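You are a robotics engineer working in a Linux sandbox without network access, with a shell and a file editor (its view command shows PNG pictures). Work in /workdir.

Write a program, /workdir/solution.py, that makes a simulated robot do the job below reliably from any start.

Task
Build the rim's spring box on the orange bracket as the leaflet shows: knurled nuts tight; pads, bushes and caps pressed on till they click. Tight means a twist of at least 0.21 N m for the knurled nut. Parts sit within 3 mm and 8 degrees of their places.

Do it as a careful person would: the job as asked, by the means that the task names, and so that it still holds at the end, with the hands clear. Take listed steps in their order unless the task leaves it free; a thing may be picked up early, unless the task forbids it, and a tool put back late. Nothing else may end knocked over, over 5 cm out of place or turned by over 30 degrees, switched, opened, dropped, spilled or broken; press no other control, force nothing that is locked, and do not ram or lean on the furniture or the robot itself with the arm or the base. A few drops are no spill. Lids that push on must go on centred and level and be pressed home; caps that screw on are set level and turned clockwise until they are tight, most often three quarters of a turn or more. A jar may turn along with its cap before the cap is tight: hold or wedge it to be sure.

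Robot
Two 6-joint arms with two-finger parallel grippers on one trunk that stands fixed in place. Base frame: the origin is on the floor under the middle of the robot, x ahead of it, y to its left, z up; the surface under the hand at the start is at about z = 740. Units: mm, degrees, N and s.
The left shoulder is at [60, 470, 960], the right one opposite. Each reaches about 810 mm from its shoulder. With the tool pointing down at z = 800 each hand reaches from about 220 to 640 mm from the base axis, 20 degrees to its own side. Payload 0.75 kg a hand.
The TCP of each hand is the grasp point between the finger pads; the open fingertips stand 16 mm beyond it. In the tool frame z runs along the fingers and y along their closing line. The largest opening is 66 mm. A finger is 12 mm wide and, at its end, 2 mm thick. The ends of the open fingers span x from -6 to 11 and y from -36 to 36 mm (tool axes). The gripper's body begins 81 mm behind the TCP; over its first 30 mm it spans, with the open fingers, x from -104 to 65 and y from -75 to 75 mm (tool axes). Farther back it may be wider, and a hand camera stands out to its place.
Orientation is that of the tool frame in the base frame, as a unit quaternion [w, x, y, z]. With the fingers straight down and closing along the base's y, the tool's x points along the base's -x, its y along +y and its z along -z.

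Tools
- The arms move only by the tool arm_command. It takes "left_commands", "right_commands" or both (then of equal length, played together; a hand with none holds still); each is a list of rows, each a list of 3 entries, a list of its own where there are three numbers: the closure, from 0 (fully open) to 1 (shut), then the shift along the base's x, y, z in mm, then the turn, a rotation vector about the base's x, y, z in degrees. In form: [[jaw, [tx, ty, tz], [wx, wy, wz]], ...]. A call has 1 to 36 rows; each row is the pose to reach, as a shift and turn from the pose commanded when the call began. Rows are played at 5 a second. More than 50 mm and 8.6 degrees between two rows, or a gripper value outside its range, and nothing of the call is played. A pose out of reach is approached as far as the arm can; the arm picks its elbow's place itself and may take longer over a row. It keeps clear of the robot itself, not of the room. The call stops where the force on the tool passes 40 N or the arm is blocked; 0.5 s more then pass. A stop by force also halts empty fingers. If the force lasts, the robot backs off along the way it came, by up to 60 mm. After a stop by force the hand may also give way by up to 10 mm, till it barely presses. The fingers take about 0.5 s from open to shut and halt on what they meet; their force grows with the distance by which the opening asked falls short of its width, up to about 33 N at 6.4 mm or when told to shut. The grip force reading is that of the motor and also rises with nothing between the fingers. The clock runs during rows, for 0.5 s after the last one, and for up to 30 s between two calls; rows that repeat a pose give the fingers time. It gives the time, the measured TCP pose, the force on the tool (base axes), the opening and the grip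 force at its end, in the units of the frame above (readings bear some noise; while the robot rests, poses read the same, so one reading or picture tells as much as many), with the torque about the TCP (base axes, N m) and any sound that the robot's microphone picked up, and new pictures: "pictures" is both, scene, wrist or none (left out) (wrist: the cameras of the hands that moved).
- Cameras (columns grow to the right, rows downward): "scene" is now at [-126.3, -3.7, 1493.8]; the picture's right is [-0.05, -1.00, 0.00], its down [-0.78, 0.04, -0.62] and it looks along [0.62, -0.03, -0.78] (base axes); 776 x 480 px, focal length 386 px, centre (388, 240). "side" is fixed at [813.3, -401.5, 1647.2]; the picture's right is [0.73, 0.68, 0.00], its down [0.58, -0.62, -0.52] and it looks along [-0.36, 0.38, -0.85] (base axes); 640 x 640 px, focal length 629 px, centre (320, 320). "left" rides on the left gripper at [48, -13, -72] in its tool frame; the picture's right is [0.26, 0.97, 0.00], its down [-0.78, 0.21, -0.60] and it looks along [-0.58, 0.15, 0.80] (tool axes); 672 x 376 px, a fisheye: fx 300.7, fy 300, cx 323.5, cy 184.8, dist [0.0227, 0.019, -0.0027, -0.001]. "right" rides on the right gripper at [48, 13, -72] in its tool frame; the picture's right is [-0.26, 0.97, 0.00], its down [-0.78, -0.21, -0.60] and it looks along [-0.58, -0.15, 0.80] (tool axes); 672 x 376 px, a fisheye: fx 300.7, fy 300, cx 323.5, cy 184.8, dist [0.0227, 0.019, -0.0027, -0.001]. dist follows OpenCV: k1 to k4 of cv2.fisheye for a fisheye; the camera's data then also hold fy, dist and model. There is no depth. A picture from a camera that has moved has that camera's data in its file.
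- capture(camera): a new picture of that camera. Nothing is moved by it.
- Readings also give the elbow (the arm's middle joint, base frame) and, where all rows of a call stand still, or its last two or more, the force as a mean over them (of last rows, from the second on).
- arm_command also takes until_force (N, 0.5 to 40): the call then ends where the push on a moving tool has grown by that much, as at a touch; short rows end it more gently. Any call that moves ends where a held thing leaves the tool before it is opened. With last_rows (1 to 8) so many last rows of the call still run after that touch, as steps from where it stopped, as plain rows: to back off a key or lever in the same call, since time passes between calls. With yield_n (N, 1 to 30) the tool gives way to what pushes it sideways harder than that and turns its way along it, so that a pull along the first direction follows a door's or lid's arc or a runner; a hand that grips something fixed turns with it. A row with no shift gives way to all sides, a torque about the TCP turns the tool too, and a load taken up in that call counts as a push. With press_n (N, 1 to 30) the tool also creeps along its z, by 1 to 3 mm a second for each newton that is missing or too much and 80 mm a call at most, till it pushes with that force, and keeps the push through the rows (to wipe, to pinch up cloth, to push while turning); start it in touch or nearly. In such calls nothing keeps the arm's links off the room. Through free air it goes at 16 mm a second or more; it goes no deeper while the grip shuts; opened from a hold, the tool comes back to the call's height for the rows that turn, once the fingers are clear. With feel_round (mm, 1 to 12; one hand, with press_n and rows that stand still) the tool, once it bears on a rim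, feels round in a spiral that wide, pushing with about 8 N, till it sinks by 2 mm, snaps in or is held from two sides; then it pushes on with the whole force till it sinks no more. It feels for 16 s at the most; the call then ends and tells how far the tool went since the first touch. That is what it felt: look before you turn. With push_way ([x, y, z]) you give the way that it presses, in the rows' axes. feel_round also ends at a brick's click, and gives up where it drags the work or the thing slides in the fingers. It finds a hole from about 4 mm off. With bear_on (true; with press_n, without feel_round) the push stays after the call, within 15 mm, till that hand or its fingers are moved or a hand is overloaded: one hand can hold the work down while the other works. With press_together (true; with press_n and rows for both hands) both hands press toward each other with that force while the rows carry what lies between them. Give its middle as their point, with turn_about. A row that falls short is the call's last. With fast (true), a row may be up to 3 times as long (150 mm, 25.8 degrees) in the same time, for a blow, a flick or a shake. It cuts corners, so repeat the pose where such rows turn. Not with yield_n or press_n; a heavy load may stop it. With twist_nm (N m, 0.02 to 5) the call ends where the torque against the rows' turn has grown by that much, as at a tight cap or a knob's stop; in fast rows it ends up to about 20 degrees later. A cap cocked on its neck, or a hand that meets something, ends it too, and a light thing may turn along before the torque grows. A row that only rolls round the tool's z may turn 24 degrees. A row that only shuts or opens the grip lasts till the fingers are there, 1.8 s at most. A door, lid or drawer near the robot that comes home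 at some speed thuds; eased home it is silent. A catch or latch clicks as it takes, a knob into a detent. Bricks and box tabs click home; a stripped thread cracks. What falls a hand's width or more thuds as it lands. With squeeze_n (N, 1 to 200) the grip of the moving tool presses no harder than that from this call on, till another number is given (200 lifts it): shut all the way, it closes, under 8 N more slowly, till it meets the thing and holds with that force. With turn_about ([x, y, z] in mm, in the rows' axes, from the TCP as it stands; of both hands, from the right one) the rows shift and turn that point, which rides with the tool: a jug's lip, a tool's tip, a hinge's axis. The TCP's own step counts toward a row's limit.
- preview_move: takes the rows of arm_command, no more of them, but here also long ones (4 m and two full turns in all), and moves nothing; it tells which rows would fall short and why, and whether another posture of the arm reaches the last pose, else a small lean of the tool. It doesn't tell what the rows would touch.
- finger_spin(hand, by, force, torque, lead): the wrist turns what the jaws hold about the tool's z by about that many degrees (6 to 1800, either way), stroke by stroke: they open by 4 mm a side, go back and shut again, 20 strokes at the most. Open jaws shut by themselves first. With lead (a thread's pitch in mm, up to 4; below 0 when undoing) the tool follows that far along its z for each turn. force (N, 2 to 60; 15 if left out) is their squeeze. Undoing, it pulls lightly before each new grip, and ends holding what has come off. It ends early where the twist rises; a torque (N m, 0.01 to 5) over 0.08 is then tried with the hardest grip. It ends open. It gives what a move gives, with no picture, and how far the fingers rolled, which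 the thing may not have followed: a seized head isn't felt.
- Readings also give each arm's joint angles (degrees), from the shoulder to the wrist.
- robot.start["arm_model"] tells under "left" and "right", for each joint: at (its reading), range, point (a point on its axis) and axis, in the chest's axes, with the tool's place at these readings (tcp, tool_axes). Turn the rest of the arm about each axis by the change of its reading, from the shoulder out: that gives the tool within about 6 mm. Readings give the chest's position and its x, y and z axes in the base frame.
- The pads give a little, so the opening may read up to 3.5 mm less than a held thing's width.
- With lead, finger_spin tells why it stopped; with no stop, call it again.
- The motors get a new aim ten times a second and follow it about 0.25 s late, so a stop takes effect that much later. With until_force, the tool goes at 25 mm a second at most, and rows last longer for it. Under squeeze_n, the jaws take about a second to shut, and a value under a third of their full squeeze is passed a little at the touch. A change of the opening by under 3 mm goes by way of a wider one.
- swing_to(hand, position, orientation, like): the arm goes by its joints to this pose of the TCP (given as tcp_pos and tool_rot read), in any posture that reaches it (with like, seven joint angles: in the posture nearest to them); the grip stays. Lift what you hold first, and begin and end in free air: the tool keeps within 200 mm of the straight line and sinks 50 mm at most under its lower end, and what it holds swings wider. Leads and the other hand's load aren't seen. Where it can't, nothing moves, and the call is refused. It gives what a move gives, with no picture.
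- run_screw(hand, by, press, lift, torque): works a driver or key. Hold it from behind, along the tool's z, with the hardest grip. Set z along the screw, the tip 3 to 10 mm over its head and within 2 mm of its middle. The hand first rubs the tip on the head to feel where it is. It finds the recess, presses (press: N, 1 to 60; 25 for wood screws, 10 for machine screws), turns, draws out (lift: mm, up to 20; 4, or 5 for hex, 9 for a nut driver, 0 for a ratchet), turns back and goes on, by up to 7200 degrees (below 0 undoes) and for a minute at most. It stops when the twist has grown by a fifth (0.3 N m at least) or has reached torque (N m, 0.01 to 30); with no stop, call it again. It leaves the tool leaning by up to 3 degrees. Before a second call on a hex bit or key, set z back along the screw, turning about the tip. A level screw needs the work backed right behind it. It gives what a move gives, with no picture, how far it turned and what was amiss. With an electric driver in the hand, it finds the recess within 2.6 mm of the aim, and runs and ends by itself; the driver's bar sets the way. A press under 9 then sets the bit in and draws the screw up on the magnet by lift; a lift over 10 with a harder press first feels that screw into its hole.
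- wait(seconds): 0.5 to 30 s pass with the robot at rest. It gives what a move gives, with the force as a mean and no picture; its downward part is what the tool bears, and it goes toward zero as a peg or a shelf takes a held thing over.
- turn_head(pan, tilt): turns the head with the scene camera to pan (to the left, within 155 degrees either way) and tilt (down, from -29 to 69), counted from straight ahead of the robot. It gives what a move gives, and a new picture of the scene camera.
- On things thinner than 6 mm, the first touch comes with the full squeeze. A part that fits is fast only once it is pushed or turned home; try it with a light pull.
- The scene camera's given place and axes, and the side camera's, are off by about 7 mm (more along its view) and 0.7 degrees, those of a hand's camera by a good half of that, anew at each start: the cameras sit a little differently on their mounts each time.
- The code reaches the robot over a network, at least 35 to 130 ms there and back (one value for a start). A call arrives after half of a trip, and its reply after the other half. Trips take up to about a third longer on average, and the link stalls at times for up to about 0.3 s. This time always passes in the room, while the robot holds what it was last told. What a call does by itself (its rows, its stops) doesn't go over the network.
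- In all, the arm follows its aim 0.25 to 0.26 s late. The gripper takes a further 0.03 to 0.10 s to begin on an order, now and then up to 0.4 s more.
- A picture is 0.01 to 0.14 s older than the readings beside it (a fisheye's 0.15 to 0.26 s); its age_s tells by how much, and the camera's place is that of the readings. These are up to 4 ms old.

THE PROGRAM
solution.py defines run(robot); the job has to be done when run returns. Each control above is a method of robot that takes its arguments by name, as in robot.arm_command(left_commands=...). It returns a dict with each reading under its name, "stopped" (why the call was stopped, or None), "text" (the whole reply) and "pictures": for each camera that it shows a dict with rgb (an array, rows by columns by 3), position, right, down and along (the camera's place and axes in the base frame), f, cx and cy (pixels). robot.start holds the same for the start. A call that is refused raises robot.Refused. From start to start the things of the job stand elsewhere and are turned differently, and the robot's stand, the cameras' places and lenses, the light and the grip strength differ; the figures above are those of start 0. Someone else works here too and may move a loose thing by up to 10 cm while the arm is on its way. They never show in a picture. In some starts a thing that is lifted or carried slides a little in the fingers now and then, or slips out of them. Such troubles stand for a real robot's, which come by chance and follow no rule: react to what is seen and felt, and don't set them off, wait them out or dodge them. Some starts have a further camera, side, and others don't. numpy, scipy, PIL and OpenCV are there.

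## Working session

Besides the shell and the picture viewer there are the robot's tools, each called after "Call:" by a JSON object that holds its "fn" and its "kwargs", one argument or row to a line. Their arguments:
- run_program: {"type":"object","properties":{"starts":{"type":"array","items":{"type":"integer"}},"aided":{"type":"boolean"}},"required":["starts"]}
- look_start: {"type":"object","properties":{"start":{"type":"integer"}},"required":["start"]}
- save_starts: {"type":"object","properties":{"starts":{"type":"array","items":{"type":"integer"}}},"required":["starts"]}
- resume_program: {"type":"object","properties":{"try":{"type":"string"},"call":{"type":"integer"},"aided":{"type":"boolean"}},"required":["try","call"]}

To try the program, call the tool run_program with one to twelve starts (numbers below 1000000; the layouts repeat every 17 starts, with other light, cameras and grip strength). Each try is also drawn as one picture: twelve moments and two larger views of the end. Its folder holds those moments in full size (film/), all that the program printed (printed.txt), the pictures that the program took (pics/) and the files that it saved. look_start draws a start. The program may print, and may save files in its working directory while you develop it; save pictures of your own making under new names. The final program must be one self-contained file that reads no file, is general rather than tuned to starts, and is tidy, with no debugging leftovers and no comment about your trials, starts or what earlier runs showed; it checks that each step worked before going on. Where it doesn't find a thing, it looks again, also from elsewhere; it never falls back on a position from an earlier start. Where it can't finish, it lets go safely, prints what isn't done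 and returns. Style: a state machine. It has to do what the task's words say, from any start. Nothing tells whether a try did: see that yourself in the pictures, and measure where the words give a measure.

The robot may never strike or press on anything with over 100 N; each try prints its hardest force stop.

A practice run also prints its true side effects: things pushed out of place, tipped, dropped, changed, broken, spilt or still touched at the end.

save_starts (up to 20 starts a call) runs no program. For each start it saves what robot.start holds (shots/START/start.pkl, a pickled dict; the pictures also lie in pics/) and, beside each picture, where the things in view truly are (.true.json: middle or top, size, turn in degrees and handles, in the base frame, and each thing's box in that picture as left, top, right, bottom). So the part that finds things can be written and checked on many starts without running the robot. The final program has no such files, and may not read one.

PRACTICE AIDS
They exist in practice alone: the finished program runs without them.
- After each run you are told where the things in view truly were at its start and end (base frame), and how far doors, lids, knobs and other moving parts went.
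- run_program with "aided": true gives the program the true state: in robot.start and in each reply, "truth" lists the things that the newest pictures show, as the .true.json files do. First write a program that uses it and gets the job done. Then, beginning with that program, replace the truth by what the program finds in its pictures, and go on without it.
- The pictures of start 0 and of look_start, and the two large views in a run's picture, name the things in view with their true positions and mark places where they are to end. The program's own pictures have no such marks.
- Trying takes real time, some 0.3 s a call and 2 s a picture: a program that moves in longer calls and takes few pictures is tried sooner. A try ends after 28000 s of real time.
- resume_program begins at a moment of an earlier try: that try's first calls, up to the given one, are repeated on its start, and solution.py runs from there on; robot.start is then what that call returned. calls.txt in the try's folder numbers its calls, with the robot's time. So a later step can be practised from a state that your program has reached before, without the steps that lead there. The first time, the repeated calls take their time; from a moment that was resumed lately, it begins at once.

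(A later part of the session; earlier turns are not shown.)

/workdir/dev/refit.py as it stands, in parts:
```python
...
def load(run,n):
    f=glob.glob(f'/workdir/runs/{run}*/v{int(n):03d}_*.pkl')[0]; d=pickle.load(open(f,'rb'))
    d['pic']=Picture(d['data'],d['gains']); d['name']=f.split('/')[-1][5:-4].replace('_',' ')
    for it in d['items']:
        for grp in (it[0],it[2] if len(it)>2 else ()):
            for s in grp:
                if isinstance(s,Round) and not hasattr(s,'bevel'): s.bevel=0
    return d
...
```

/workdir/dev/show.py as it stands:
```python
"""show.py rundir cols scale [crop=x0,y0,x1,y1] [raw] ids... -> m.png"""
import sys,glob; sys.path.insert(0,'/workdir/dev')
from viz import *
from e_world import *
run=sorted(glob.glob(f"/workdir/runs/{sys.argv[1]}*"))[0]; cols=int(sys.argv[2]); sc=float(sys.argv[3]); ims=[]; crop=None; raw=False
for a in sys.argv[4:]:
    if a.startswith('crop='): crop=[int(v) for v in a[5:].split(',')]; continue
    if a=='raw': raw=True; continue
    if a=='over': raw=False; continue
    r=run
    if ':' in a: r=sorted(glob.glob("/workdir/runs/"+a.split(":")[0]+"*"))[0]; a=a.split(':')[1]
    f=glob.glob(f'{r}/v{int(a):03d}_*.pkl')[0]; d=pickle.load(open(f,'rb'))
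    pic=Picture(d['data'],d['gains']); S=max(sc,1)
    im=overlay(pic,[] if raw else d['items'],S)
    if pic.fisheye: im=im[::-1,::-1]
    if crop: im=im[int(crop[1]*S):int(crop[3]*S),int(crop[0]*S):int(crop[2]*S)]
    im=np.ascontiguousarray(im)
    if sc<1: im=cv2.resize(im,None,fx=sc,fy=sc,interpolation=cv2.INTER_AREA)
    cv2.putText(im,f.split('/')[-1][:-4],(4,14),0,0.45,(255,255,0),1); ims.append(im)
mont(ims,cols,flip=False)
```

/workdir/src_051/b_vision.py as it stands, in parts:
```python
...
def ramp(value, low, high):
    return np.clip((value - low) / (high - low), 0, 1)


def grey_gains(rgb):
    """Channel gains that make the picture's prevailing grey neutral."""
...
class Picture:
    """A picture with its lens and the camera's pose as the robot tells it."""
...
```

View /workdir/m1.png

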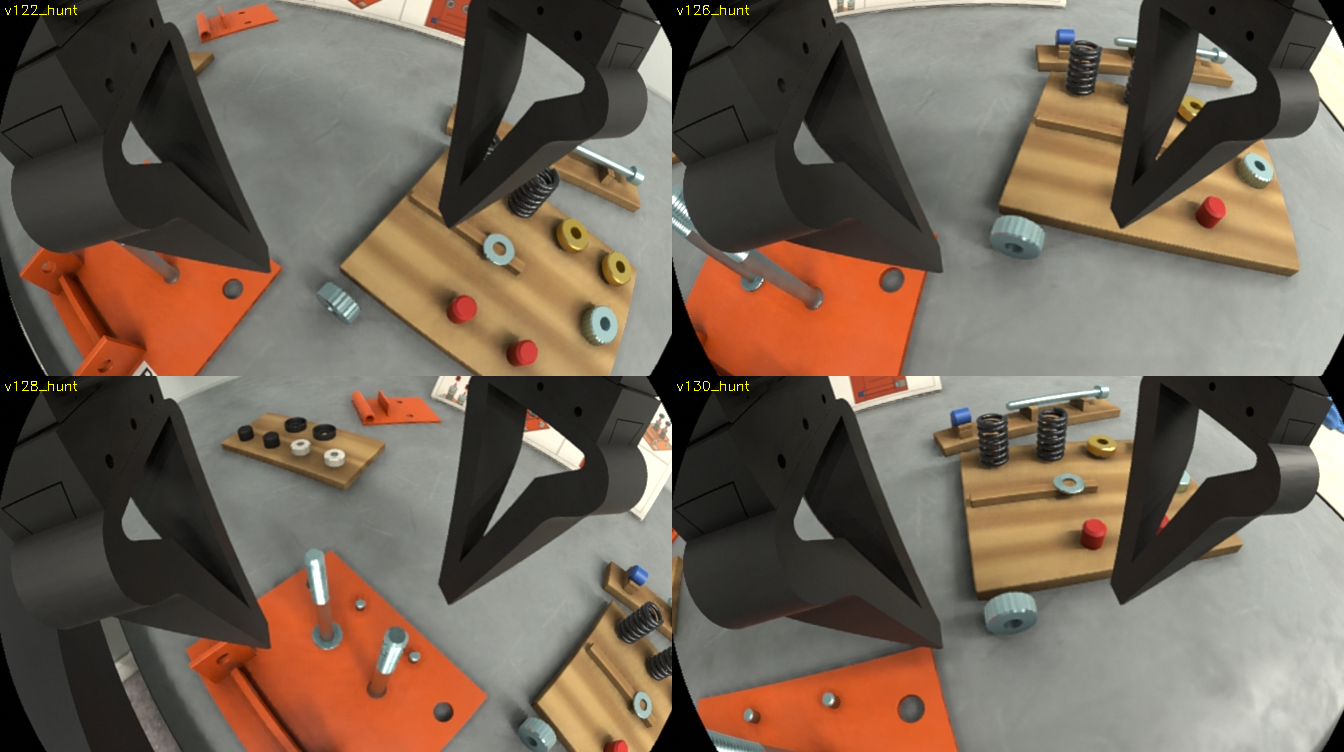

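```bash
cd /workdir; cat > dev/teal.py <<'EOF'
import sys,glob,pickle; sys.path.insert(0,'/workdir/src')
from i_machine import *
fs=[]
for d in sorted(glob.glob('/workdir/runs/052_*')):
    h=sorted(glob.glob(d+'/v*_hunt.pkl'))
    if h: fs+= [h[0]]
fs=fs[:8]+[sorted(glob.glob(f'/workdir/runs/052_start{n}/v*_head.pkl'))[0] for n in (304,305,302,309)]
tiles=[]
for f in fs:
    k=pickle.load(open(f,'rb')); p=Picture(k['data'],k['gains'])
    r,g,b=np.moveaxis(p.rgb,-1,0); t=r+g+b+20; w=(r-g)/t; y=(g-b)/t
    m=(t>200)&(np.abs(w)+np.abs(y)<0.06)
    print(f[-32:],np.percentile(w[m],[2,16,50,84,98]).round(3).tolist(),np.percentile(y[m],[2,16,50,84,98]).round(3).tolist())
    teal=ramp(-w,0.0,0.06)
    im=np.hstack([np.clip(p.rgb,0,255),np.dstack([teal*255]*3)]).astype(np.uint8)
    tiles.append(cv2.resize(im,(800,224),interpolation=cv2.INTER_AREA))
cv2.imwrite('/workdir/m.png',np.vstack([np.hstack(tiles[i:i+2]) for i in range(0,len(tiles),2)])[:,:,::-1])
EOF
python3 dev/teal.py
```

```text
/runs/052_start302/v293_hunt.pkl [-0.024, -0.02, -0.017, -0.009, 0.014] [-0.046, -0.042, -0.038, -0.032, -0.012]
/runs/052_start303/v046_hunt.pkl [-0.006, -0.003, -0.001, 0.003, 0.021] [-0.003, -0.001, 0.0, 0.004, 0.017]
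/runs/052_start304/v049_hunt.pkl [-0.012, -0.003, -0.002, 0.001, 0.017] [-0.005, -0.002, -0.001, 0.001, 0.01]
/runs/052_start305/v040_hunt.pkl [-0.04, -0.004, -0.001, 0.002, 0.017] [-0.006, -0.002, 0.0, 0.003, 0.015]
/runs/052_start306/v054_hunt.pkl [-0.008, -0.005, -0.0, 0.004, 0.02] [-0.004, -0.002, -0.001, 0.004, 0.017]
/runs/052_start307/v045_hunt.pkl [-0.02, -0.002, 0.001, 0.005, 0.026] [-0.007, -0.003, -0.0, 0.004, 0.017]
/runs/052_start308/v037_hunt.pkl [-0.036, -0.004, -0.001, 0.002, 0.02] [-0.007, -0.004, -0.001, 0.002, 0.019]
/runs/052_start309/v040_hunt.pkl [-0.006, -0.003, -0.001, 0.002, 0.016] [-0.004, -0.002, -0.0, 0.002, 0.015]
/runs/052_start304/v053_head.pkl [-0.01, -0.005, -0.001, 0.007, 0.021] [-0.008, -0.005, 0.001, 0.006, 0.031]
/runs/052_start305/v044_head.pkl [-0.008, -0.004, -0.001, 0.012, 0.021] [-0.009, -0.007, -0.0, 0.008, 0.032]
/runs/052_start302/v291_head.pkl [-0.008, -0.004, -0.001, 0.008, 0.021] [-0.01, -0.006, 0.001, 0.006, 0.032]
/runs/052_start309/v044_head.pkl [-0.007, -0.003, -0.0, 0.012, 0.025] [-0.008, -0.006, 0.0, 0.005, 0.032]
```

View /workdir/m.png

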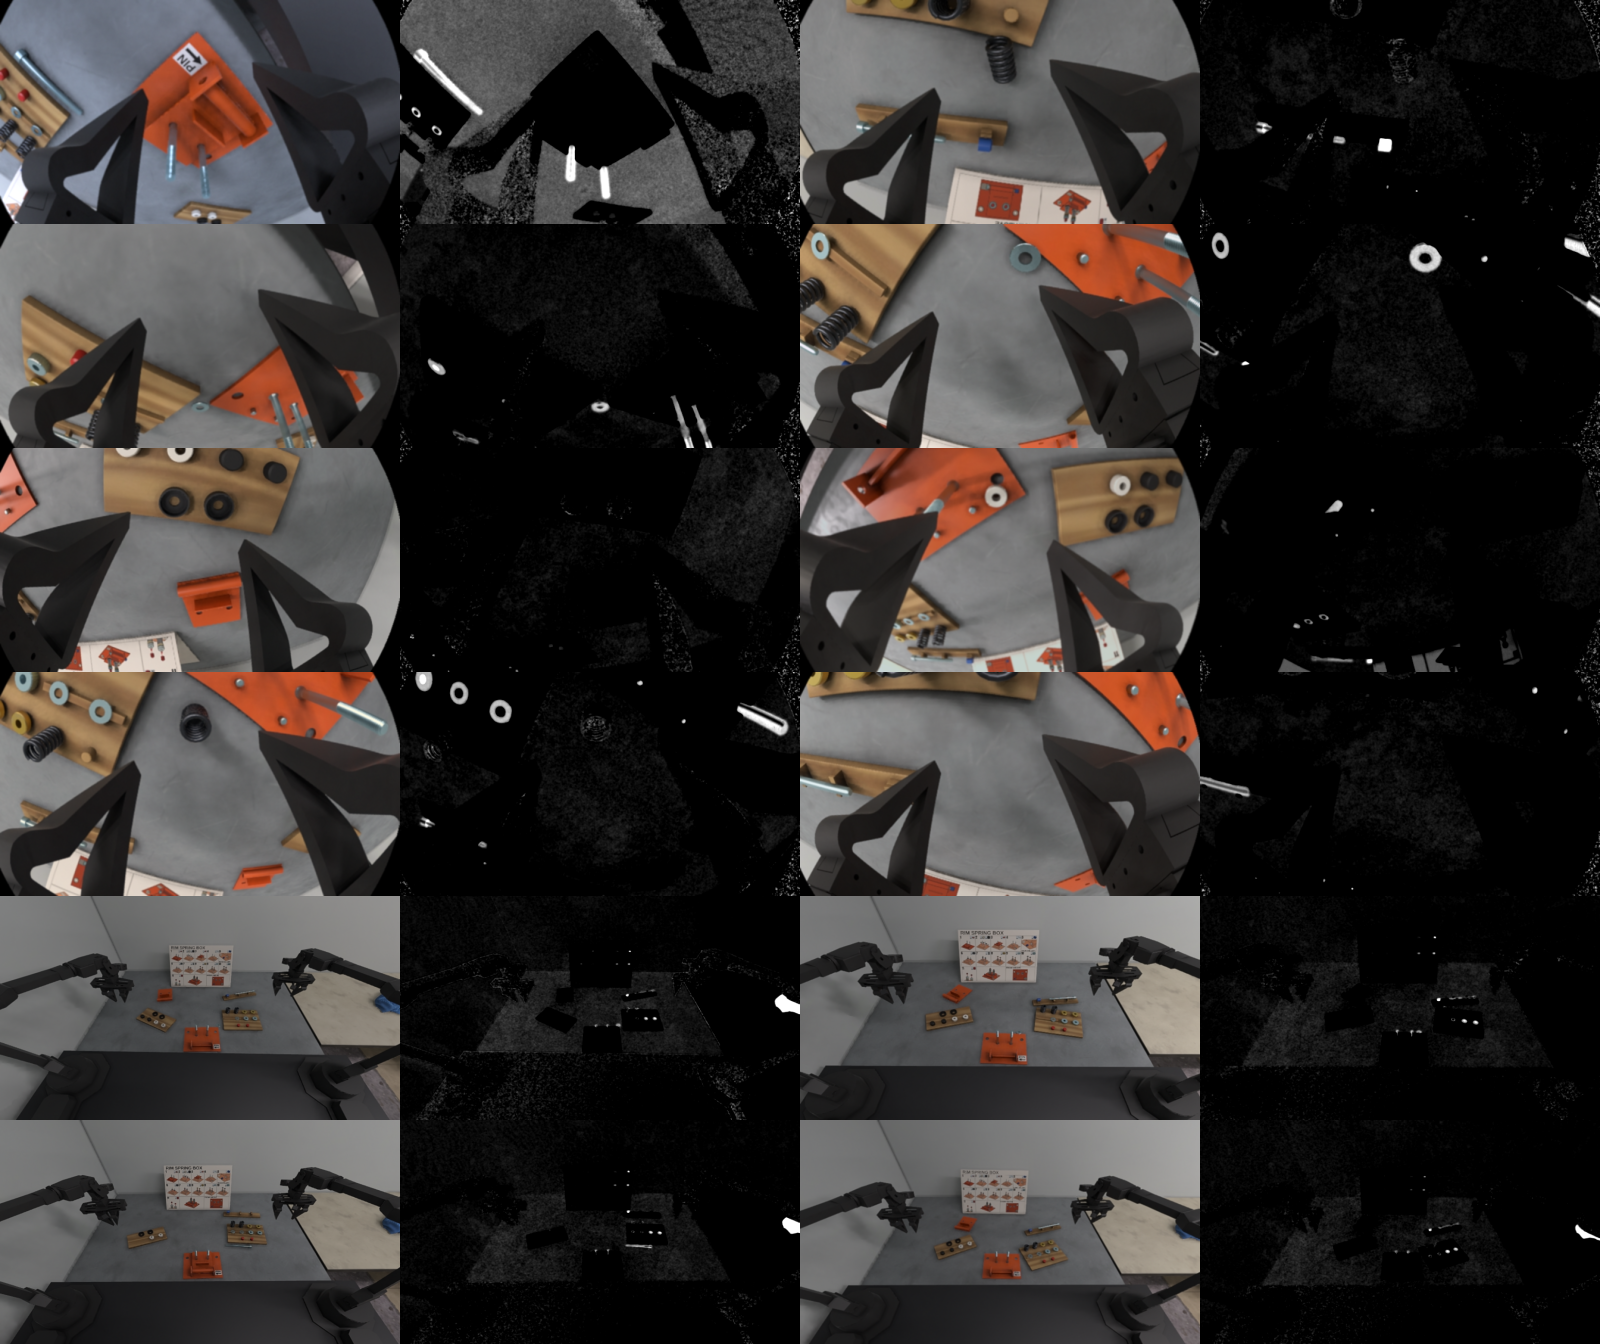

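```bash
cd /workdir; nproc; ./H 052_start307 "FORCED DROP bush 0.45" "GAVE UP" | cut -c1-150 | tail -42; echo; ./H 052_start308 "FORCED DROP keeper 0.23" "GAVE UP" | cut -c1-150 | grep -v "===="
```

```text
2
292 ==== NEXT bush
292 ==== FETCH bush
292 hold bush tool [15.8 89. -15.8] inf
292 ==== REGRASP bush
295 regrasp left hold 60 tip -1 [455. 100. 0.] [0. 0. 1.] total 44.77180888937748 rest 3.068886703563269
301 gap 24.2 28.4
301 off [-1.2 0.9 0.6]
302 off [-0.8 1.8 -0.1]
302 in hand bush [0.5 0. 0. -0. -0. 0.] 0.36
311 ==== SEARCH bush
313 LOOK FOR bush [455. 100. 7.] 63.5 [((1.23),'table',[453,89,7],[0,-0,-1]),((-0.15),'table',[461,113,12],[-0.9,-0.5,-0])] TRUE [457,87,747]T180 v215
313 ==== NEXT bush
313 ==== FETCH bush
313 hold bush tool [180. -0. 0.] inf
313 ==== REGRASP bush
316 regrasp right hold 225 tip 1 [455. -7. 12.] [0. 1. 0.] total 141.97191627460057 rest 99.2774724579811
322 gap 22.7 28.2
322 off [1. 0.2 -0.5]
323 off [1. 0.2 -0.5]
323 in hand bush [-1. -0.1 -0.2 0. 0.1 -0.] 0.81
332 ==== SEARCH bush
335 LOOK FOR bush [455. 0. 12.] 63.5 [((0.75),'table',[466,8,7],[-0,0,-1]),((0.63),'table',[462,-2,7],[-0,0,1])] TRUE [467,0,752]T90 v220_hunt
335 ==== NEXT bush
335 ==== FETCH bush
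336 hold bush tool [-180. -0. 0.] inf
336 ==== REGRASP bush
336 regrasp right hold 150 tip -1 [455. -7. 12.] [0. 1. 0.] total 139.56373584790646 rest 99.2774724579811
340 TROUBLE the bush is not where it was
340 ==== RECOVER bush
345 ==== SEARCH bush
348 HUNT bush [462. 4.1 7.] [(0.67,[465,0,0]),(0.34,[390,15,0]),(0.36,[381,77,4]),(0.25,[395,-125,0])] v251_head
350 LOOK FOR bush [465. 0. 0.] 125 [((1.37),'table',[460,-3,12],[0.1,1,-0]),((0.79),'table',[692,-139,12],[-0.4,-0.9,0]),((0.64),'table',[388,107,12],
352 LOOK FOR bush [459.6 -3. 12.1] 63.5 [((1.32),'table',[461,-3,12],[0,1,0]),((0.42),'table',[461,-8,12],[-0.2,1,0]),((0.24),'table',[476,4,12],[1,
354 LOOK FOR bush [460.7 -3.1 12.3] 63.5 [((1.34),'table',[460,-3,12],[0,1,-0]),((0.48),'table',[461,-9,12],[-0.5,0.9,-0]),((0.11),'table',[480,3,12],
354 ==== NEXT bush
354 ==== FETCH bush
355 hold bush tool [-38.2 39.5 82.] 428
355 ==== REGRASP bush
355 regrasp left hold 315 tip 1 [280. 225. 0.] [0. 0. 1.] total 40.411960924225006 rest 3.9067659717721326
359 TROUBLE the bush is not where it was
359 ==== RECOVER bush
359 GAVE UP bush TRUE [449,0,752]T90

330 FORCED DROP keeper 0.23 [481.4 -246.4 899.2]
330 place [-0. 0. 54.] 0
332 TROUBLE the keeper has left the fingers
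339 INSPECT keeper [0. -0. 27.2 0. 0. -0.] 0 0 TRUE [342,7,796] [497,-224,758]T180
342 HUNT keeper [349.4 -52.5 0.] [] v195_head
344 LOOK FOR keeper [349.4 -52.5 0.] 125 [((0.67),'right tray',[490,-218,18],[0,-0,1])] TRUE [342,7,796] [497,-224,758]T180 v197_hunt
346 LOOK FOR keeper [490. -217.6 18.1] 63.25 [((0.88),'right tray',[491,-216,18],[-0,-0,-1])] TRUE [342,7,796] [497,-224,758]T180 v199_hunt
346 hold keeper tool [180. 0. -0.] inf
349 regrasp right hold 135 tip 0 [324.4 146.8 13.5] [0.9 0.5 0.] total 142.7872288677201 rest 103.2305776069448
358 gap 26.7 24.1
358 off [-1.3 -0.1 -0.5]
359 off [-1.4 0. -0.4]
359 in hand keeper [-0.9 -0.1 -0.2 -0. 0. -0.] 0.37
371 LOOK FOR keeper [330. 150. 13.5] 63.25 [] TRUE [342,7,796] [332,140,754]T90 v215_hunt
374 HUNT keeper [324.4 146.8 13.5] [] v217_head
376 LOOK FOR keeper [324.4 146.8 13.5] 125 [((0.67),'table',[328,148,13],[0.9,0.5,0])] TRUE [342,7,796] [332,140,754]T90 v219_hunt
378 LOOK FOR keeper [328.4 147.5 13.5] 63.25 [((0.65),'table',[329,145,14],[0.9,0.4,-0])] TRUE [342,7,796] [332,140,754]T90 v221_hunt
380 LOOK FOR keeper [328.8 145.5 13.6] 63.25 [((0.72),'table',[329,146,13],[0.9,0.5,0])] TRUE [342,7,796] [332,140,754]T90 v223_hunt
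381 hold keeper tool [-21.1 88.2 21.1] inf
381 regrasp left hold 60 tip -1 [455. -75. 0.] [0. 0. 1.] total 42.70801057441329 rest 0.39003395790101325
385 TROUBLE the keeper is not where it was
393 HUNT keeper [325.3 140.2 13.4] [] v254_head
395 LOOK FOR keeper [325.3 140.2 13.4] 125 [((0.62),'table',[328,147,13],[-0.9,-0.5,0])] TRUE [342,7,796] [332,140,754]T90 v256_hunt
397 LOOK FOR keeper [328.2 147.1 13.3] 63.25 [((0.61),'table',[325,144,13],[0.9,0.5,-0])] TRUE [342,7,796] [332,140,754]T90 v258_hunt
399 LOOK FOR keeper [324.9 144.3 13.4] 63.25 [((0.67),'table',[324,144,13],[0.9,0.5,-0])] TRUE [342,7,796] [332,140,754]T90 v260_hunt
400 hold keeper tool [-24. 87.7 24.] inf
400 regrasp left hold 60 tip -1 [455. -75. 0.] [0. 0. 1.] total 42.466764953884855 rest 0.390141429925358
402 TROUBLE the keeper is not where it was
410 HUNT keeper [324.4 143.8 13.3] [] v289_head
412 LOOK FOR keeper [324.4 143.8 13.3] 125 [((0.65),'table',[328,147,13],[0.8,0.6,-0])] TRUE [342,7,796] [332,140,754]T90 v291_hunt
414 LOOK FOR keeper [327.9 147. 13.5] 63.25 [((0.54),'table',[328,146,14],[0.8,0.5,0])] TRUE [342,7,796] [332,140,754]T90 v293_hunt
417 LOOK FOR keeper [330. -220. 0.] 125 [] TRUE [342,7,796] [332,140,754]T90 v295_hunt
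419 LOOK FOR keeper [560. -220. 0.] 125 [] TRUE [342,7,796] [332,140,754]T90 v297_hunt
421 LOOK FOR keeper [330. -1. 0.] 125 [((0.91),'table',[330,147,14],[-0.8,-0.5,0])] TRUE [342,7,796] [332,140,754]T90 v299_hunt
424 LOOK FOR keeper [330.5 147.2 13.7] 63.25 [((0.64),'table',[325,144,13],[0.9,0.5,0])] TRUE [342,7,796] [332,140,754]T90 v301_hunt
426 LOOK FOR keeper [325. 144. 13.2] 63.25 [((0.66),'table',[324,144,13],[0.9,0.5,-0])] TRUE [342,7,796] [332,140,754]T90 v303_hunt
427 hold keeper tool [-24.2 87.6 24.2] inf
427 regrasp left hold 60 tip -1 [455. -75. 0.] [0. 0. 1.] total 43.01692083793516 rest 0.9709749240096254
431 TROUBLE the keeper is not where it was
431 GAVE UP keeper TRUE [342,7,796] [332,140,754]T90
```

```bash
cd /workdir; grep -v "#dev" src/f_plans.py; sed -n 1,203p src/c_kit.py | grep -v "#dev" | sed -n 95,203p
```

```text
# ----------------------------------------------------------------------------
# Planning
# ----------------------------------------------------------------------------

LIFTING_RADIUS = 520.0
BEARABLE_COST = 130.0


def footprint(slab, step=12.0):
    """Points round the edge of a base plate."""
    return np.vstack([a + np.outer(np.linspace(0, 1, 2 + int(length(b - a) / step)), b - a)
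                      for a, b, _, _ in slab.edges if a[2] == b[2] > 0])


def plates(world, but):
    """The base plates of all sites but one."""
    return [solid for site, place in world.places.items() if site not in (but, 'table')
            for solid in placed(world.solids(site)[:1], place)]


def free_spot(world, spot):
    """The place (x, y, heading) nearest to a spot at which the bracket keeps off the trays."""
    others, edge = plates(world, 'bracket'), footprint(SITE_SHAPES['bracket'][0]) * [1, 1, 0.5]
    changes = np.array([(x, y, 0) for x in range(-12, 1, 3) for y in range(-9, 10, 3)], float)
    room = clearance(others, np.array([carry(standing(*(spot + change)), edge) for change in changes]))
    return spot + changes[np.argmin((changes ** 2).sum(1) + 4 * np.maximum(12 - room, 0) ** 2)]


def slide_path(world, goal):
    """Places of the bracket from where it stands to goal (x, y, heading), keeping off the trays."""
    start = world.places['bracket']
    first = np.array([start[0, 3], start[1, 3], heading(start)])
    others = plates(world, 'bracket')
    edge = footprint(SITE_SHAPES['bracket'][0]) * [1, 1, 0.5]
    changes = np.array([(0, y, a) for y in range(-39, 40, 3) for a in range(-21, 22, 3)], float)
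    effort = ((changes[:, None] - changes) ** 2).sum(2) * 0.05
    count = max(2, int(abs(goal[0] - first[0]) / 15))
    straight = [first + (np.asarray(goal) - first) * (k + 1) / count for k in range(count)]
    middle = len(changes) // 2
    cost, choices = np.where(np.arange(len(changes)) == middle, 0, np.inf), []
    for spot in straight:
        points = np.array([carry(standing(*(spot + change)), edge) for change in changes])
        total = cost + effort
        choices.append(total.argmin(1))
        cost = total.min(1) + np.maximum(25 - clearance(others, points), 0) ** 2 * 0.1
    index, path = middle, []
    for spot, choice in zip(straight[::-1], choices[::-1]):
        path.insert(0, standing(*(spot + changes[index])))
        index = choice[index]
    return path


def tow_path(world):
    """Places of the rocker on its way round the trays to where the left arm can lift it."""
    start = world.places['rocker']
    others = plates(world, 'rocker')
    edge = footprint(KINDS['rocker'].solids[0]) * [1, 1, 0.5]
    options = []
    for angle in range(80, 181, 10):
        for count in range(12):
            path = [shifted(start, rot(z=angle)[:, 0] * 30 * k) for k in range(count + 1)]
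            inward = (SHOULDERS['left'] - carry(path[-1], FIN)) * [1, 1, 0]
            rest = max(length(inward) - LIFTING_RADIUS, 0)
            path += [shifted(path[-1], unit(inward) * d) for d in np.linspace(0, rest, int(rest / 30) + 2)[1:]]
            room = clearance(others, np.array([carry(place, edge) for place in path[1:]])).min()
            options.append((30 * count + rest + 40 * max(18 - room, 0), path[1:]))
    return min(options, key=lambda option: option[0])[1]


def standing(x, y, turn):
    return frame((x, y, TABLE_Z), rot(z=turn))


def strain(side, reads):
    """Cost of each of some poses for an arm: infinite out of its range, least upright and in the middle of it."""
    def angle(a, b):
        return np.degrees(np.arccos(np.clip((a * b).sum(-1), -1, 1)))

    along = reads[:, :3, 2]
    wrist = reads[:, :3, 3] - HAND_LENGTH * along - SHOULDERS[side]
    reach = np.linalg.norm(wrist, axis=1)
    droop = (np.arccos(np.minimum(reach / ARM_LENGTH, 1)) - np.arcsin(wrist[:, 2] / reach))[:, None]
    ahead = unit(wrist * [1, 1, 0])
    forearm = np.cos(droop) * ahead - np.sin(droop) * UP
    hinge = unit(np.cross(forearm, along))
    swivel, bend, roll = angle(hinge, np.cross(UP, ahead)), angle(forearm, along), angle(hinge, reads[:, :3, 1])
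    tilt = angle(along, -UP)
    cost = (np.maximum(reach - 560, 0) / 10) ** 2 + (np.maximum(28 - bend, 0) / 4) ** 2 + roll * 0.03 + tilt * 0.25
    possible = (reach < FULL_STRETCH - 3) & (reach > 250) & (swivel < 80) & (bend > 12) & (bend < 116) & (roll < 140) & (tilt < 62)
    return np.where(possible, cost, np.inf)


def crowding(things, bounds, body, tools):
    """Cost of each of some tool poses for how near the gripper's body comes to things, which lie within bounds."""
    wanted = 9.0
    points = np.vstack([carry(tool, body) for tool in tools])
    x, y, z = points.T.copy()
    lows, highs = bounds[:, 0] - wanted, bounds[:, 1] + wanted
    room = np.full(len(tools), wanted)
    for k in np.flatnonzero(((lows < points.max(0)) & (highs > points.min(0))).all(1)):
        near = np.flatnonzero((z < highs[k, 2]) & (x > lows[k, 0]) & (x < highs[k, 0]) & (y > lows[k, 1]) & (y < highs[k, 1]))
        if len(near):
            tool, point = np.divmod(near, len(body))
            underfoot = (bounds[k, 1, 2] < carry(tools[0], TIP)[2] + 1) & (body[point, 2] > TIP[2] - 8)
            np.minimum.at(room, tool, things[k].distance(carry(inv(things[k].pose), points[near])) + wanted * underfoot)
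    return (wanted - room) * 3 + np.maximum(2 - room, 0) * 30


def best_approach(world, hand, site, part, seat, hold, rise=0.0):
    """The best turn about its own axis for a part that is to be at seat in some hold; and its cost."""
    bearing = world.bearing(hand, site)
    seats = seat @ part.kind.turns
    costs = np.maximum(strain(hand.side, bearing.read(seats @ hold)),
                       strain(hand.side, bearing.read(frame(10 * UP) @ seats @ frame(rise * UP) @ hold)))
    for line in part.shunned if np.array_equal(seat, part.pose) else []:
        costs += 40 * (np.abs((seats @ hold)[:, :3, 1] @ line) > 0.9)
    best = (seat, np.inf)
    if np.isinf(costs).all():
        return best
    things = [solid for solid in world.around(site, part) if not isinstance(solid, Hole)]
    bounds = np.array([bounds_of(solid) for solid in things])
    body = np.vstack([gripper_points(hand.side, part.kind.width + more) for more in (0, 12)])
    for batch in np.array_split(np.argsort(costs), max(len(costs) // 6, 1)):
        if costs[batch[0]] >= best[1]:
            break
        total = costs[batch] + crowding(things, bounds, body, seats[batch] @ hold)
        best = min(best, (seats[batch[np.argmin(total)]], total.min()), key=lambda option: option[1])
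    return best


def choose_hold(world, hand, part, holds, seat=None, rise=0.0):
    """The hold that suits both where a part lies and its seat, the part's pose turned to suit that, and the cost."""
    options = []
    for hold, penalty in holds:
        turned, cost = best_approach(world, hand, part.site, part, part.pose, hold)
        cost += penalty
        if seat is not None and part.kind.is_round and np.isfinite(cost):
            cost += best_approach(world, hand, 'bracket', part, seat, hold, rise)[1]
        options.append((hold, turned, cost))
        if len(options) > 2 and options[-3][2] < min(options[-2][2], cost, 15):
            break
    return min(options, key=lambda option: option[2])


def berths(world, part):
    """Ways for a part to stand or lie on the table, at places well apart that leave room for the fingers."""
    points = np.array([(x, y, 8.0) for x in range(280, 531, 25) for y in range(-325, 326, 25)])
    things = [solid for solid in world.around('table', part) if solid.paint != 'table']
    room = clearance(things, points[:, None]) - part.kind.height / 2
    spots = []
    for k in np.argsort(0.03 * np.abs(points[:, 1]) - np.minimum(room, 60)):
        if room[k] > 20 and all(length(points[k, :2] - spot[:2, 3]) > 90 for spot in spots):
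            spots.append(frame(points[k] * [1, 1, 0]))
    return [spot @ rest for spot in spots[:8] for rest in part.kind.rests(60) if rest[2, 2] > -0.5]


def plan_regrasp(world, hands, part, onward):
    """The first of up to three moves by which a part gets to lie handy, on the table.

    onward gives the cost of going on from a pose there. Gives the hand, its hold, where it is to lay
    the part, and the hold that it ends in: the part may tip by one step as it is set down.
    """
    holds = part.kind.tumbling_holds()
    poses = berths(world, part)

    def costs(site, pose):
        return [[best_approach(world, hand, site, part, pose, hold)[1] for hold in holds] for hand in hands]

    take = np.array([costs('table', berth) for berth in poses])
    tipped = np.array([np.roll(take, -tip, 2) + 15 * abs(tip) for tip in (-1, 0, 1)])
    leave, rest = tipped.min(0), np.array([onward(berth) for berth in poses])
    for _ in range(2):
        rest = np.minimum(rest, 60 + (take + (leave + rest[:, None, None]).min(0)).min((1, 2)))
    total = costs(part.site, part.pose) + leave + rest[:, None, None]
    berth, hand, hold = best = np.unravel_index(np.argmin(total), total.shape)
    if total[best] > 3 * BEARABLE_COST:
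        raise Trouble(f'no hand can get at the {part.name}')
    last = (hold + np.argmin(tipped[:, berth, hand, hold]) - 1) % len(holds)
    return hands[hand], holds[hold], poses[berth], holds[last]


def rocker_solids():
    axis = HINGE - ROCKER_SEAT * UP
    return ([box('orange', (-59.5, 70), (-48, 48), (0, 4)), box('orange', (-16.7, -12.7), (-30, 30), (4, 28)),
             Round('orange', 9, -48, 48, frame(axis, TO_LEFT))]
            + [Hole('orange', 6, 48, frame(axis, way)) for way in (TO_LEFT, TO_RIGHT)]
            + [Hole('orange', 5.8, 4, frame((x, y, 0))) for x, y in STUDS])


SITE_SHAPES = {
    'bracket': bracket_solids(),
    'rocker': [],
    'table': [],
    'right tray': [box('wood', (-76.7, 76.7), (-104, 104), (0, 12)), box('wood', (-5, 4), (2, 99), (12, 20))]
                  + [Round('wood', 6, 12, 26, frame((53.3, y, 0))) for y in (25, 75)],
    'left tray': [box('wood', (-51.7, 51.7), (-104, 104), (0, 12))],
    'rack': [box('wood', (-20, 20), (-86, 146), (0, 12)), box('wood', (-12, 12), (113, 127), (12, 24.5))]
            + [box('wood', (-13, 13), (y - 4, y + 4), (12, 27)) for y in (-29.5, 40.3)],
}


class Kind:
    """A sort of part: its shape, its places on a tray, and the ways to hold it.

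    Round parts lie along their own z. A hold is the tool's pose in the part's frame, and comes
    with a cost; width is what the fingers close on. A twin looks the same from both ends, a closed
    part has no hole in its upper end, and face is what shows of a part that sits on a stud.
    """

    def __init__(self, solids, width, holds, tray, slots, twin=False, closed=False, face=None):
        self.solids, self.width, self.holds = solids, width, holds
        self.tray, self.slots, self.twin, self.closed, self.face = tray, slots, twin, closed, face or solids
        self.paint = solids[0].paint
        self.is_round = isinstance(solids[0], Round)
        self.turns = np.array([frame(R=rot(z=turn)) for turn in range(0, 360 if self.is_round else 1, 6)])
        corners = corners_of(solids)
        self.radius, self.height = np.linalg.norm(corners[:, :2], axis=1).max(), corners[:, 2].max()

    def rests(self, step):
        """The ways that it can come to rest over the origin of a level face: standing, then lying."""
        long, flat = self.height > 6 * self.radius, self.height < self.radius / 2
        standing = [frame(), frame(self.height * UP, rot(x=180))][:0 if long else 1 if self.twin else 2]
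        lying = frame((0, 0, self.radius - 2 * long), rot(y=90 + 1.8 * long)) @ frame(-self.height / 2 * UP)
        turns = range(90, 270 if self.twin else 450, step)
        return standing + [frame(R=rot(z=turn)) @ lying for turn in turns if not flat]

    def tumbling_holds(self):
        """Holds round its middle from every side, 15 degrees apart."""
        return [tool_at(self.height / 2 * UP, pointing(0, lean), TIP - 3.5 * UP) for lean in range(0, 360, 15)]


def from_above(height, cost=0.0):
    """Holds of a standing part, with the fingertips so high over its lower end."""
    return [(tool_at((0, 0, height), pointing(0, lean)), cost + 0.1 * lean) for lean in range(0, 41, 5)]


def upright(x, ys, z=12.0):
    return [frame((x, y, z)) for y in ys]


def chamfered(paint, radius, height, drop):
    """A cylinder whose top edge is cut off."""
    return [Round(paint, radius, 0, height - drop), Round(paint, radius - 2, height - 0.1, height)]


def bore(paint, radius):
    """The mouth of a hole in a part's lower end."""
    return Hole(paint, radius, 0, frame(R=rot(x=180)))


FIN_HOLDS = [(tool_at(FIN, rot(y=-cant) @ pointing(-90), TIP_ON_AXIS), 1.8 * cant)
             for cant in range(0, 31, 2)]
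PIN_NOSE, PIN_REST = Round('steel', 5, 126, 135.5, bevel=1.2), Round('steel', 5.6, 10.5, 127)
PIN_SHANK_HOLDS = [(tool_at((5, 0, 60), rot(y=90 - lean)), 0.1 * lean) for lean in (0, 10, 20)]
DANGLING_HOLD = tool_at((0, 0, 22), rot(x=25) @ pointing(0))
CAP_END_HOLDS = [(tool_at((0, -1, 8.5), rot(x=90 + askew)), 0.6 * abs(askew))
                 for askew in (0, 6, -6, 12, -12, 18, -18, 24, -24)]
CAP_SIDE_HOLDS = [(tool_at((-4, 0, 11), rot(y=-90 - 28)), 0)]

KINDS = {
    'bush': Kind([Round('white', 6.8, 0, 4), Round('white', 12, 4, 14, bevel=1.0),
                  Hole('white', 4.8, 14), bore('white', 4.8)],
                 24, from_above(8), 'left tray', upright(-26, (-75, -25))),
    'pad': Kind(chamfered('black', 11, 16, 3) + [bore('black', 3.8)],
                22, from_above(8), 'left tray', upright(-26, (25, 75)), closed=True),
    'rocker': Kind(rocker_solids(), 4, FIN_HOLDS, 'rocker', [frame()]),
    'pin': Kind([Round('steel', 9, 0, 10.5, bevel=0.8), Round('steel', 5, 10.5, 135.5, bevel=1.2)],
                10, PIN_SHANK_HOLDS, 'rack', [frame((0, -68, 30), TO_LEFT)]),
    'pin cap': Kind(chamfered('blue', 9, 17, 2) + [bore('blue', 5.4)],
                    18, CAP_SIDE_HOLDS, 'rack', [frame((0, 111.5, 30), TO_LEFT)], closed=True),
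    'cup': Kind([Round('black', 16, 0, 9.7, mouth=14), Hole('black', 14.2, 9.7),
                 Hole('black', 6, 2.5), bore('black', 6)],
                32, from_above(3), 'left tray', upright(26, (-25, 25))),
    'spring': Kind([Round('black', 12.4, 0, 41.5)],
                   25, from_above(20), 'right tray', upright(53.3, (75, 25)), twin=True),
    'keeper': Kind([Round('brass', 8, 0, 5), Round('brass', 13.5, 5, 13, bevel=2.0),
                    Hole('brass', 5.3, 13), bore('brass', 5.3)],
                   28, from_above(5), 'right tray', upright(53.3, (-25, -75)),
                   face=[Round('olive', 13.8, 11, 13, bevel=1.0), Hole('olive', 5.3, 13)]),
    'washer': Kind([Round('steel', 11.8, 0, 2), Hole('steel', 5.3, 2)],
                   24, from_above(-2.5) + from_above(0.5, 45)[:4], 'right tray', upright(-0.5, (75, 25), 20.0), twin=True),
    'nut': Kind([Round('steel', 13.8, 0, 12, bevel=0.6), Hole('steel', 5.2, 12), bore('steel', 5.2)],
                28, from_above(4), 'right tray', upright(-0.5, (-25, -75)), twin=True,
                face=[Round('steel', 13.6, 10.5, 12), Hole('steel', 5.2, 12)]),
    'thread cap': Kind(chamfered('red', 8, 15, 2) + [bore('red', 5.0)],
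                       16, from_above(5), 'right tray', upright(-52.3, (25, -25)), closed=True),
}
```

```bash
cd /workdir; ls runs/052_start307 | grep -E "v2(2[0-3]|4[6-9]|5[0-9]|60|8[3-9])" | tr '\n' ' '; echo; W=120 ./L 052_start307 "#355" "play|settle" | sed -n 3,36p | sort -k12 -r | grep -v "share 0.[0-2]" | head -12;  W=120 ./L 052_start308 "#381" "play|settle" | sed -n 3,36p | grep -v "share 0.[0-2]" | head -12
```

```text
v220_hunt.pkl v221_part.pkl v222_part.pkl v223_part.pkl v246_part.pkl v247_part.pkl v248_part.pkl v249_trouble_right.pkl v250_survey.pkl v251_head.pkl v252_bracket.pkl v253_hunt.pkl v254_bracket.pkl v255_hunt.pkl v256_bracket.pkl v257_hunt.pkl v258_part.pkl v259_part.pkl v260_part.pkl v283_part.pkl v284_part.pkl v285_part.pkl v286_survey.pkl v287_left_tray.pkl v288_left_tray.pkl v289_part.pkl 
357 part [0.7 -3.6 -0.4 -0. 0. 1.1] share 0.48 cover 0.92 33 v273_part
357 part [1.8 -5.9 0.5 0. -0. 3.6] share 0.5 cover 0.92 32 v279_part
357 part [0.6 -9. 0.1 0. -0. 1.5] share 0.33 cover 0.91 25 v268_part
357 part [0.4 0.1 -0.1 1. 3. 0.] share 0.48 cover 0.9 30 v283_part
357 part [1.3 -4.9 0.4 0. -0. 1.3] share 0.33 cover 0.79 31 v280_part
357 part [-6.4 2.8 0.6 0. -0. -1.7] share 0.38 cover 0.78 29 v267_part
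357 part [5.6 2.9 0.6 0. -0. -1.9] share 0.35 cover 0.78 27 v271_part
357 part [5.6 -7.9 0.8 0. -0. -1.] share 0.33 cover 0.78 25 v263_part
357 part [-6.2 -7.9 0.8 0. -0. -0.3] share 0.32 cover 0.78 24 v259_part
357 part [-6.6 -2.3 -0. 0. -0. -0.3] share 0.32 cover 0.72 30 v278_part
355 regrasp left hold 315 tip 1 [280. 225. 0.] [0. 0. 1.] total 40.411960924225006 rest 3.9067659717721326
366 survey bracket [305.2 46.2] 2.3 0.66 0.87
381 regrasp left hold 60 tip -1 [455. -75. 0.] [0. 0. 1.] total 42.70801057441329 rest 0.39003395790101325
383 part [-3.6 -5.5 -0. 0. -0. 3.8] share 0.54 cover 0.21 46 v224_part
383 part [-3.7 6.5 -0. 0. -0. 3.8] share 0.54 cover 0.21 46 v225_part
383 part [-4.8 3.3 0.3 0. -0. -0.1] share 0.31 cover 0.05 26 v227_part
383 part [-1.2 6. -0.1 -0. 0. -4.] share 0.36 cover 0.04 27 v230_part
383 part [-2.8 -7.2 0.1 -0. 0. 2.1] share 0.31 cover 0.15 26 v231_part
383 part [6. 0.2 -0. -0. 0. 0.1] share 0.47 cover 0.0 7 v240_part
383 part [-3.6 -5.1 0. 0. -0. -0.1] share 0.32 cover 0.0 13 v242_part
383 part [0.1 0.7 -1. -7.2 3.9 -0.] share 0.48 cover 0.18 42 v249_part
385 part [-0.9 -0.2 -0. -0. 0.1 -2.8] share 0.38 cover 0.18 33 v250_part
385 part [0.7 0.4 0.9 -3.6 3.6 0.] share 0.51 cover 0.22 44 v251_part
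385 TROUBLE the keeper is not where it was
```

```bash
cd /workdir; python3 dev/show.py 052_start307 3 0.75 220 279 284; cp m.png m1.png; python3 dev/show.py 052_start308 3 0.75 215 224 250; cp m.png m2.png; ls runs/052_start309 | grep -n hunt | sed -n 1,40p | tr '\n' ' '; ./H 052_start309 "FORCED DROP thread" "not where" | cut -c1-150; python3 -c "
import cv2,numpy as np
cv2.imwrite('m.png',np.vstack([cv2.imread('m1.png'),cv2.imread('m2.png')]))"
```

```text
47:v040_hunt.pkl 53:v046_hunt.pkl 55:v048_hunt.pkl 57:v050_hunt.pkl 59:v052_hunt.pkl 61:v054_hunt.pkl 63:v056_hunt.pkl 65:v058_hunt.pkl 66:v059_hunt.pkl 67:v060_hunt.pkl 69:v062_hunt.pkl 71:v064_hunt.pkl 73:v066_hunt.pkl 75:v068_hunt.pkl 77:v070_hunt.pkl 110:v103_hunt.pkl 116:v109_hunt.pkl 118:v111_hunt.pkl 182:v175_hunt.pkl 184:v177_hunt.pkl 186:v179_hunt.pkl 203:v196_hunt.pkl 205:v198_hunt.pkl 212:v205_hunt.pkl 214:v207_hunt.pkl 229:v222_hunt.pkl 231:v224_hunt.pkl 238:v231_hunt.pkl 240:v233_hunt.pkl 258:v251_hunt.pkl 260:v253_hunt.pkl 301:v294_hunt.pkl 303:v296_hunt.pkl 267 FORCED DROP thread cap 0.93 [351.5 -5.3 886.8]
267 place [0. -0. 60.] 20
269 TROUBLE the thread cap has left the fingers
269 ==== RECOVER thread cap
274 ==== SEARCH thread cap
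276 INSPECT thread cap [0. -0. 3.9 0. 0. 0.] 0 0.01 TRUE [349,-16,752]
279 HUNT thread cap [349.2 13.7 0.] [(0.31,[331,-8,4])] v173_head
281 LOOK FOR thread cap [331.1 -7.7 4.] 125 [((0.89),'bracket',[330,-10,11],[-0,0,1])] TRUE [349,-16,752] v175_hunt
283 LOOK FOR thread cap [329.7 -10. 11.4] 63.75 [((0.84),'bracket',[329,-11,12],[-0.5,0.9,0])] TRUE [349,-16,752] v177_hunt
285 LOOK FOR thread cap [328.6 -10.8 11.9] 63.75 [((0.98),'bracket',[328,-11,12],[-0.5,0.8,0])] TRUE [349,-16,752] v179_hunt
285 ==== NEXT thread cap
285 ==== FETCH thread cap
285 hold thread cap tool [-62.7 4.6 101.7] 683
285 ==== REGRASP thread cap
288 regrasp left hold 270 tip 0 [336.5 153.8 8.] [-0.9 -0.5 0.] total 226.308606740245 rest 118.17474489370883
292 TROUBLE the thread cap is not where it was
```

View /workdir/m.png

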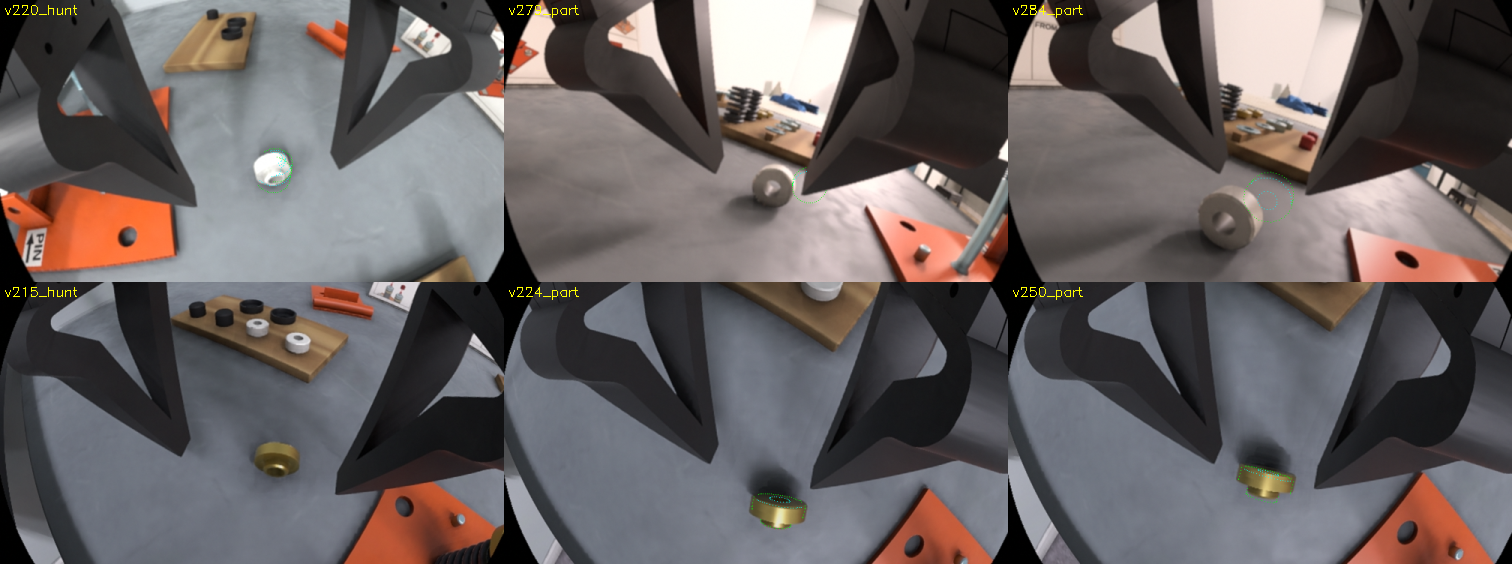

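```bash
cd /workdir; cat > dev/wb.py <<'EOF'
import sys,glob,pickle; sys.path.insert(0,'/workdir/src')
from i_machine import *
for d in sorted(glob.glob('/workdir/runs/05[12]_*')):
    out=[]
    for cam in ('left','right','scene'):
        fs=sorted(glob.glob(d+f'/pics/*_{cam}.png'),key=lambda f:int(f.split('/')[-1].split('_')[0]))
        g=[grey_gains(cv2.imread(f)[:,:,::-1]) for f in fs[:2]+fs[2::max(len(fs)//8,1)]]
        g=np.array(g); g=np.c_[g[:,0]/g[:,1],g[:,2]/g[:,1]]
        med=np.median(g[2:],0)
        f=lambda v:'(%+3d,%+3d)'%tuple(100*(v/med-1))
        out.append(f'{cam[0]} {fs[0].split("/")[-1][:3]}{f(g[0])} {fs[1].split("/")[-1][:3]}{f(g[1])} sd {100*np.std(g[2:]/med):.1f}')
    print(d[-3:],' | '.join(out))
EOF
python3 dev/wb.py
```

```text
212 l 000( +0, +0) 004( +0, +0) sd 0.4 | r 000( +0, +0) 005( +0, +0) sd 0.2 | s 000( +0, +0) 006( +0, +0) sd 0.0
213 l 000( +0, +0) 004( +0, +0) sd 0.4 | r 000( +0, +0) 005( +0, +0) sd 0.2 | s 000( +0, +0) 006( +0, +0) sd 0.0
214 l 000( +0, +0) 004( +0, +0) sd 0.7 | r 000( +0, +0) 005( +0, +0) sd 0.3 | s 000( +0, +0) 006( +0, +0) sd 0.0
215 l 000( +0, +0) 004( +0, +0) sd 12.4 | r 000( +0, +0) 005( +0, +0) sd 0.1 | s 000( +0, +0) 006( +0, +0) sd 0.1
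216 l 000( +0, +0) 004( +0, +0) sd 0.4 | r 000( +0, +0) 005( +0, +0) sd 0.1 | s 000( +0, +0) 006( +0, +0) sd 0.0
217 l 000( +0, +0) 004( +0, +0) sd 0.4 | r 000( +0, +0) 005( +0, +0) sd 0.3 | s 000( +0, +0) 006( +0, +0) sd 0.0
218 l 000( +0, +0) 004( +0, +0) sd 0.4 | r 000( +0, +0) 005( +0, +0) sd 0.3 | s 000( +0, +0) 006( +0, +0) sd 0.0
219 l 000( +0, +0) 004( +0, +0) sd 0.3 | r 000( +0, +0) 005( +0, +0) sd 0.3 | s 000( +0, +0) 006( +0, +0) sd 0.0
220 l 000( +0, +0) 004( +0, +0) sd 0.4 | r 000( +0, +0) 005( +0, +0) sd 0.4 | s 000( +0, +0) 006( +0, +0) sd 0.0
221 l 000( +0, +0) 004( +0, +0) sd 0.5 | r 000( +0, +0) 005( +0, +0) sd 0.2 | s 000( +0, +0) 006( +0, +0) sd 0.0
222 l 000( +0, +0) 004( +0, +0) sd 0.4 | r 000( +0, +0) 005( +0, +0) sd 0.3 | s 000( +0, +0) 006( +0, +0) sd 0.0
223 l 000( +0, +0) 004( +0, +0) sd 0.5 | r 000( +0, +0) 005( +0, +0) sd 0.4 | s 000( +0, +0) 006( +0, +0) sd 0.0
300 l 000( +0, +0) 004( +0, +0) sd 13.6 | r 000( +0, +0) 005( +0, +0) sd 0.5 | s 000( +0, +0) 006( +0, +0) sd 0.0
301 l 000( +0, +0) 004( +0, +0) sd 0.6 | r 000( +0, +0) 005( +0, +0) sd 0.6 | s 000( +0, +0) 006( +0, +0) sd 0.0
302 l 000( +0, +0) 004( +0, +0) sd 0.4 | r 000( -6,+12) 005( +0, +0) sd 0.4 | s 000( +0, +0) 006( +0, +0) sd 0.0
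numpy/_core/fromnumeric.py:3860: RuntimeWarning: Mean of empty slice.
  return _methods._mean(a, axis=axis, dtype=dtype,
numpy/_core/_methods.py:136: RuntimeWarning: invalid value encountered in divide
  ret = um.true_divide(
Traceback (most recent call last):
  File "/workdir/dev/wb.py", line 11, in <module>
    out.append(f'{cam[0]} {fs[0].split("/")[-1][:3]}{f(g[0])} {fs[1].split("/")[-1][:3]}{f(g[1])} sd {100*np.std(g[2:]/med):.1f}')
                                                     ~^^^^^^
  File "/workdir/dev/wb.py", line 10, in <lambda>
    f=lambda v:'(%+3d,%+3d)'%tuple(100*(v/med-1))
               ~~~~~~~~~~~~~^~~~~~~~~~~~~~~~~~~~~
ValueError: cannot convert float NaN to integer
```

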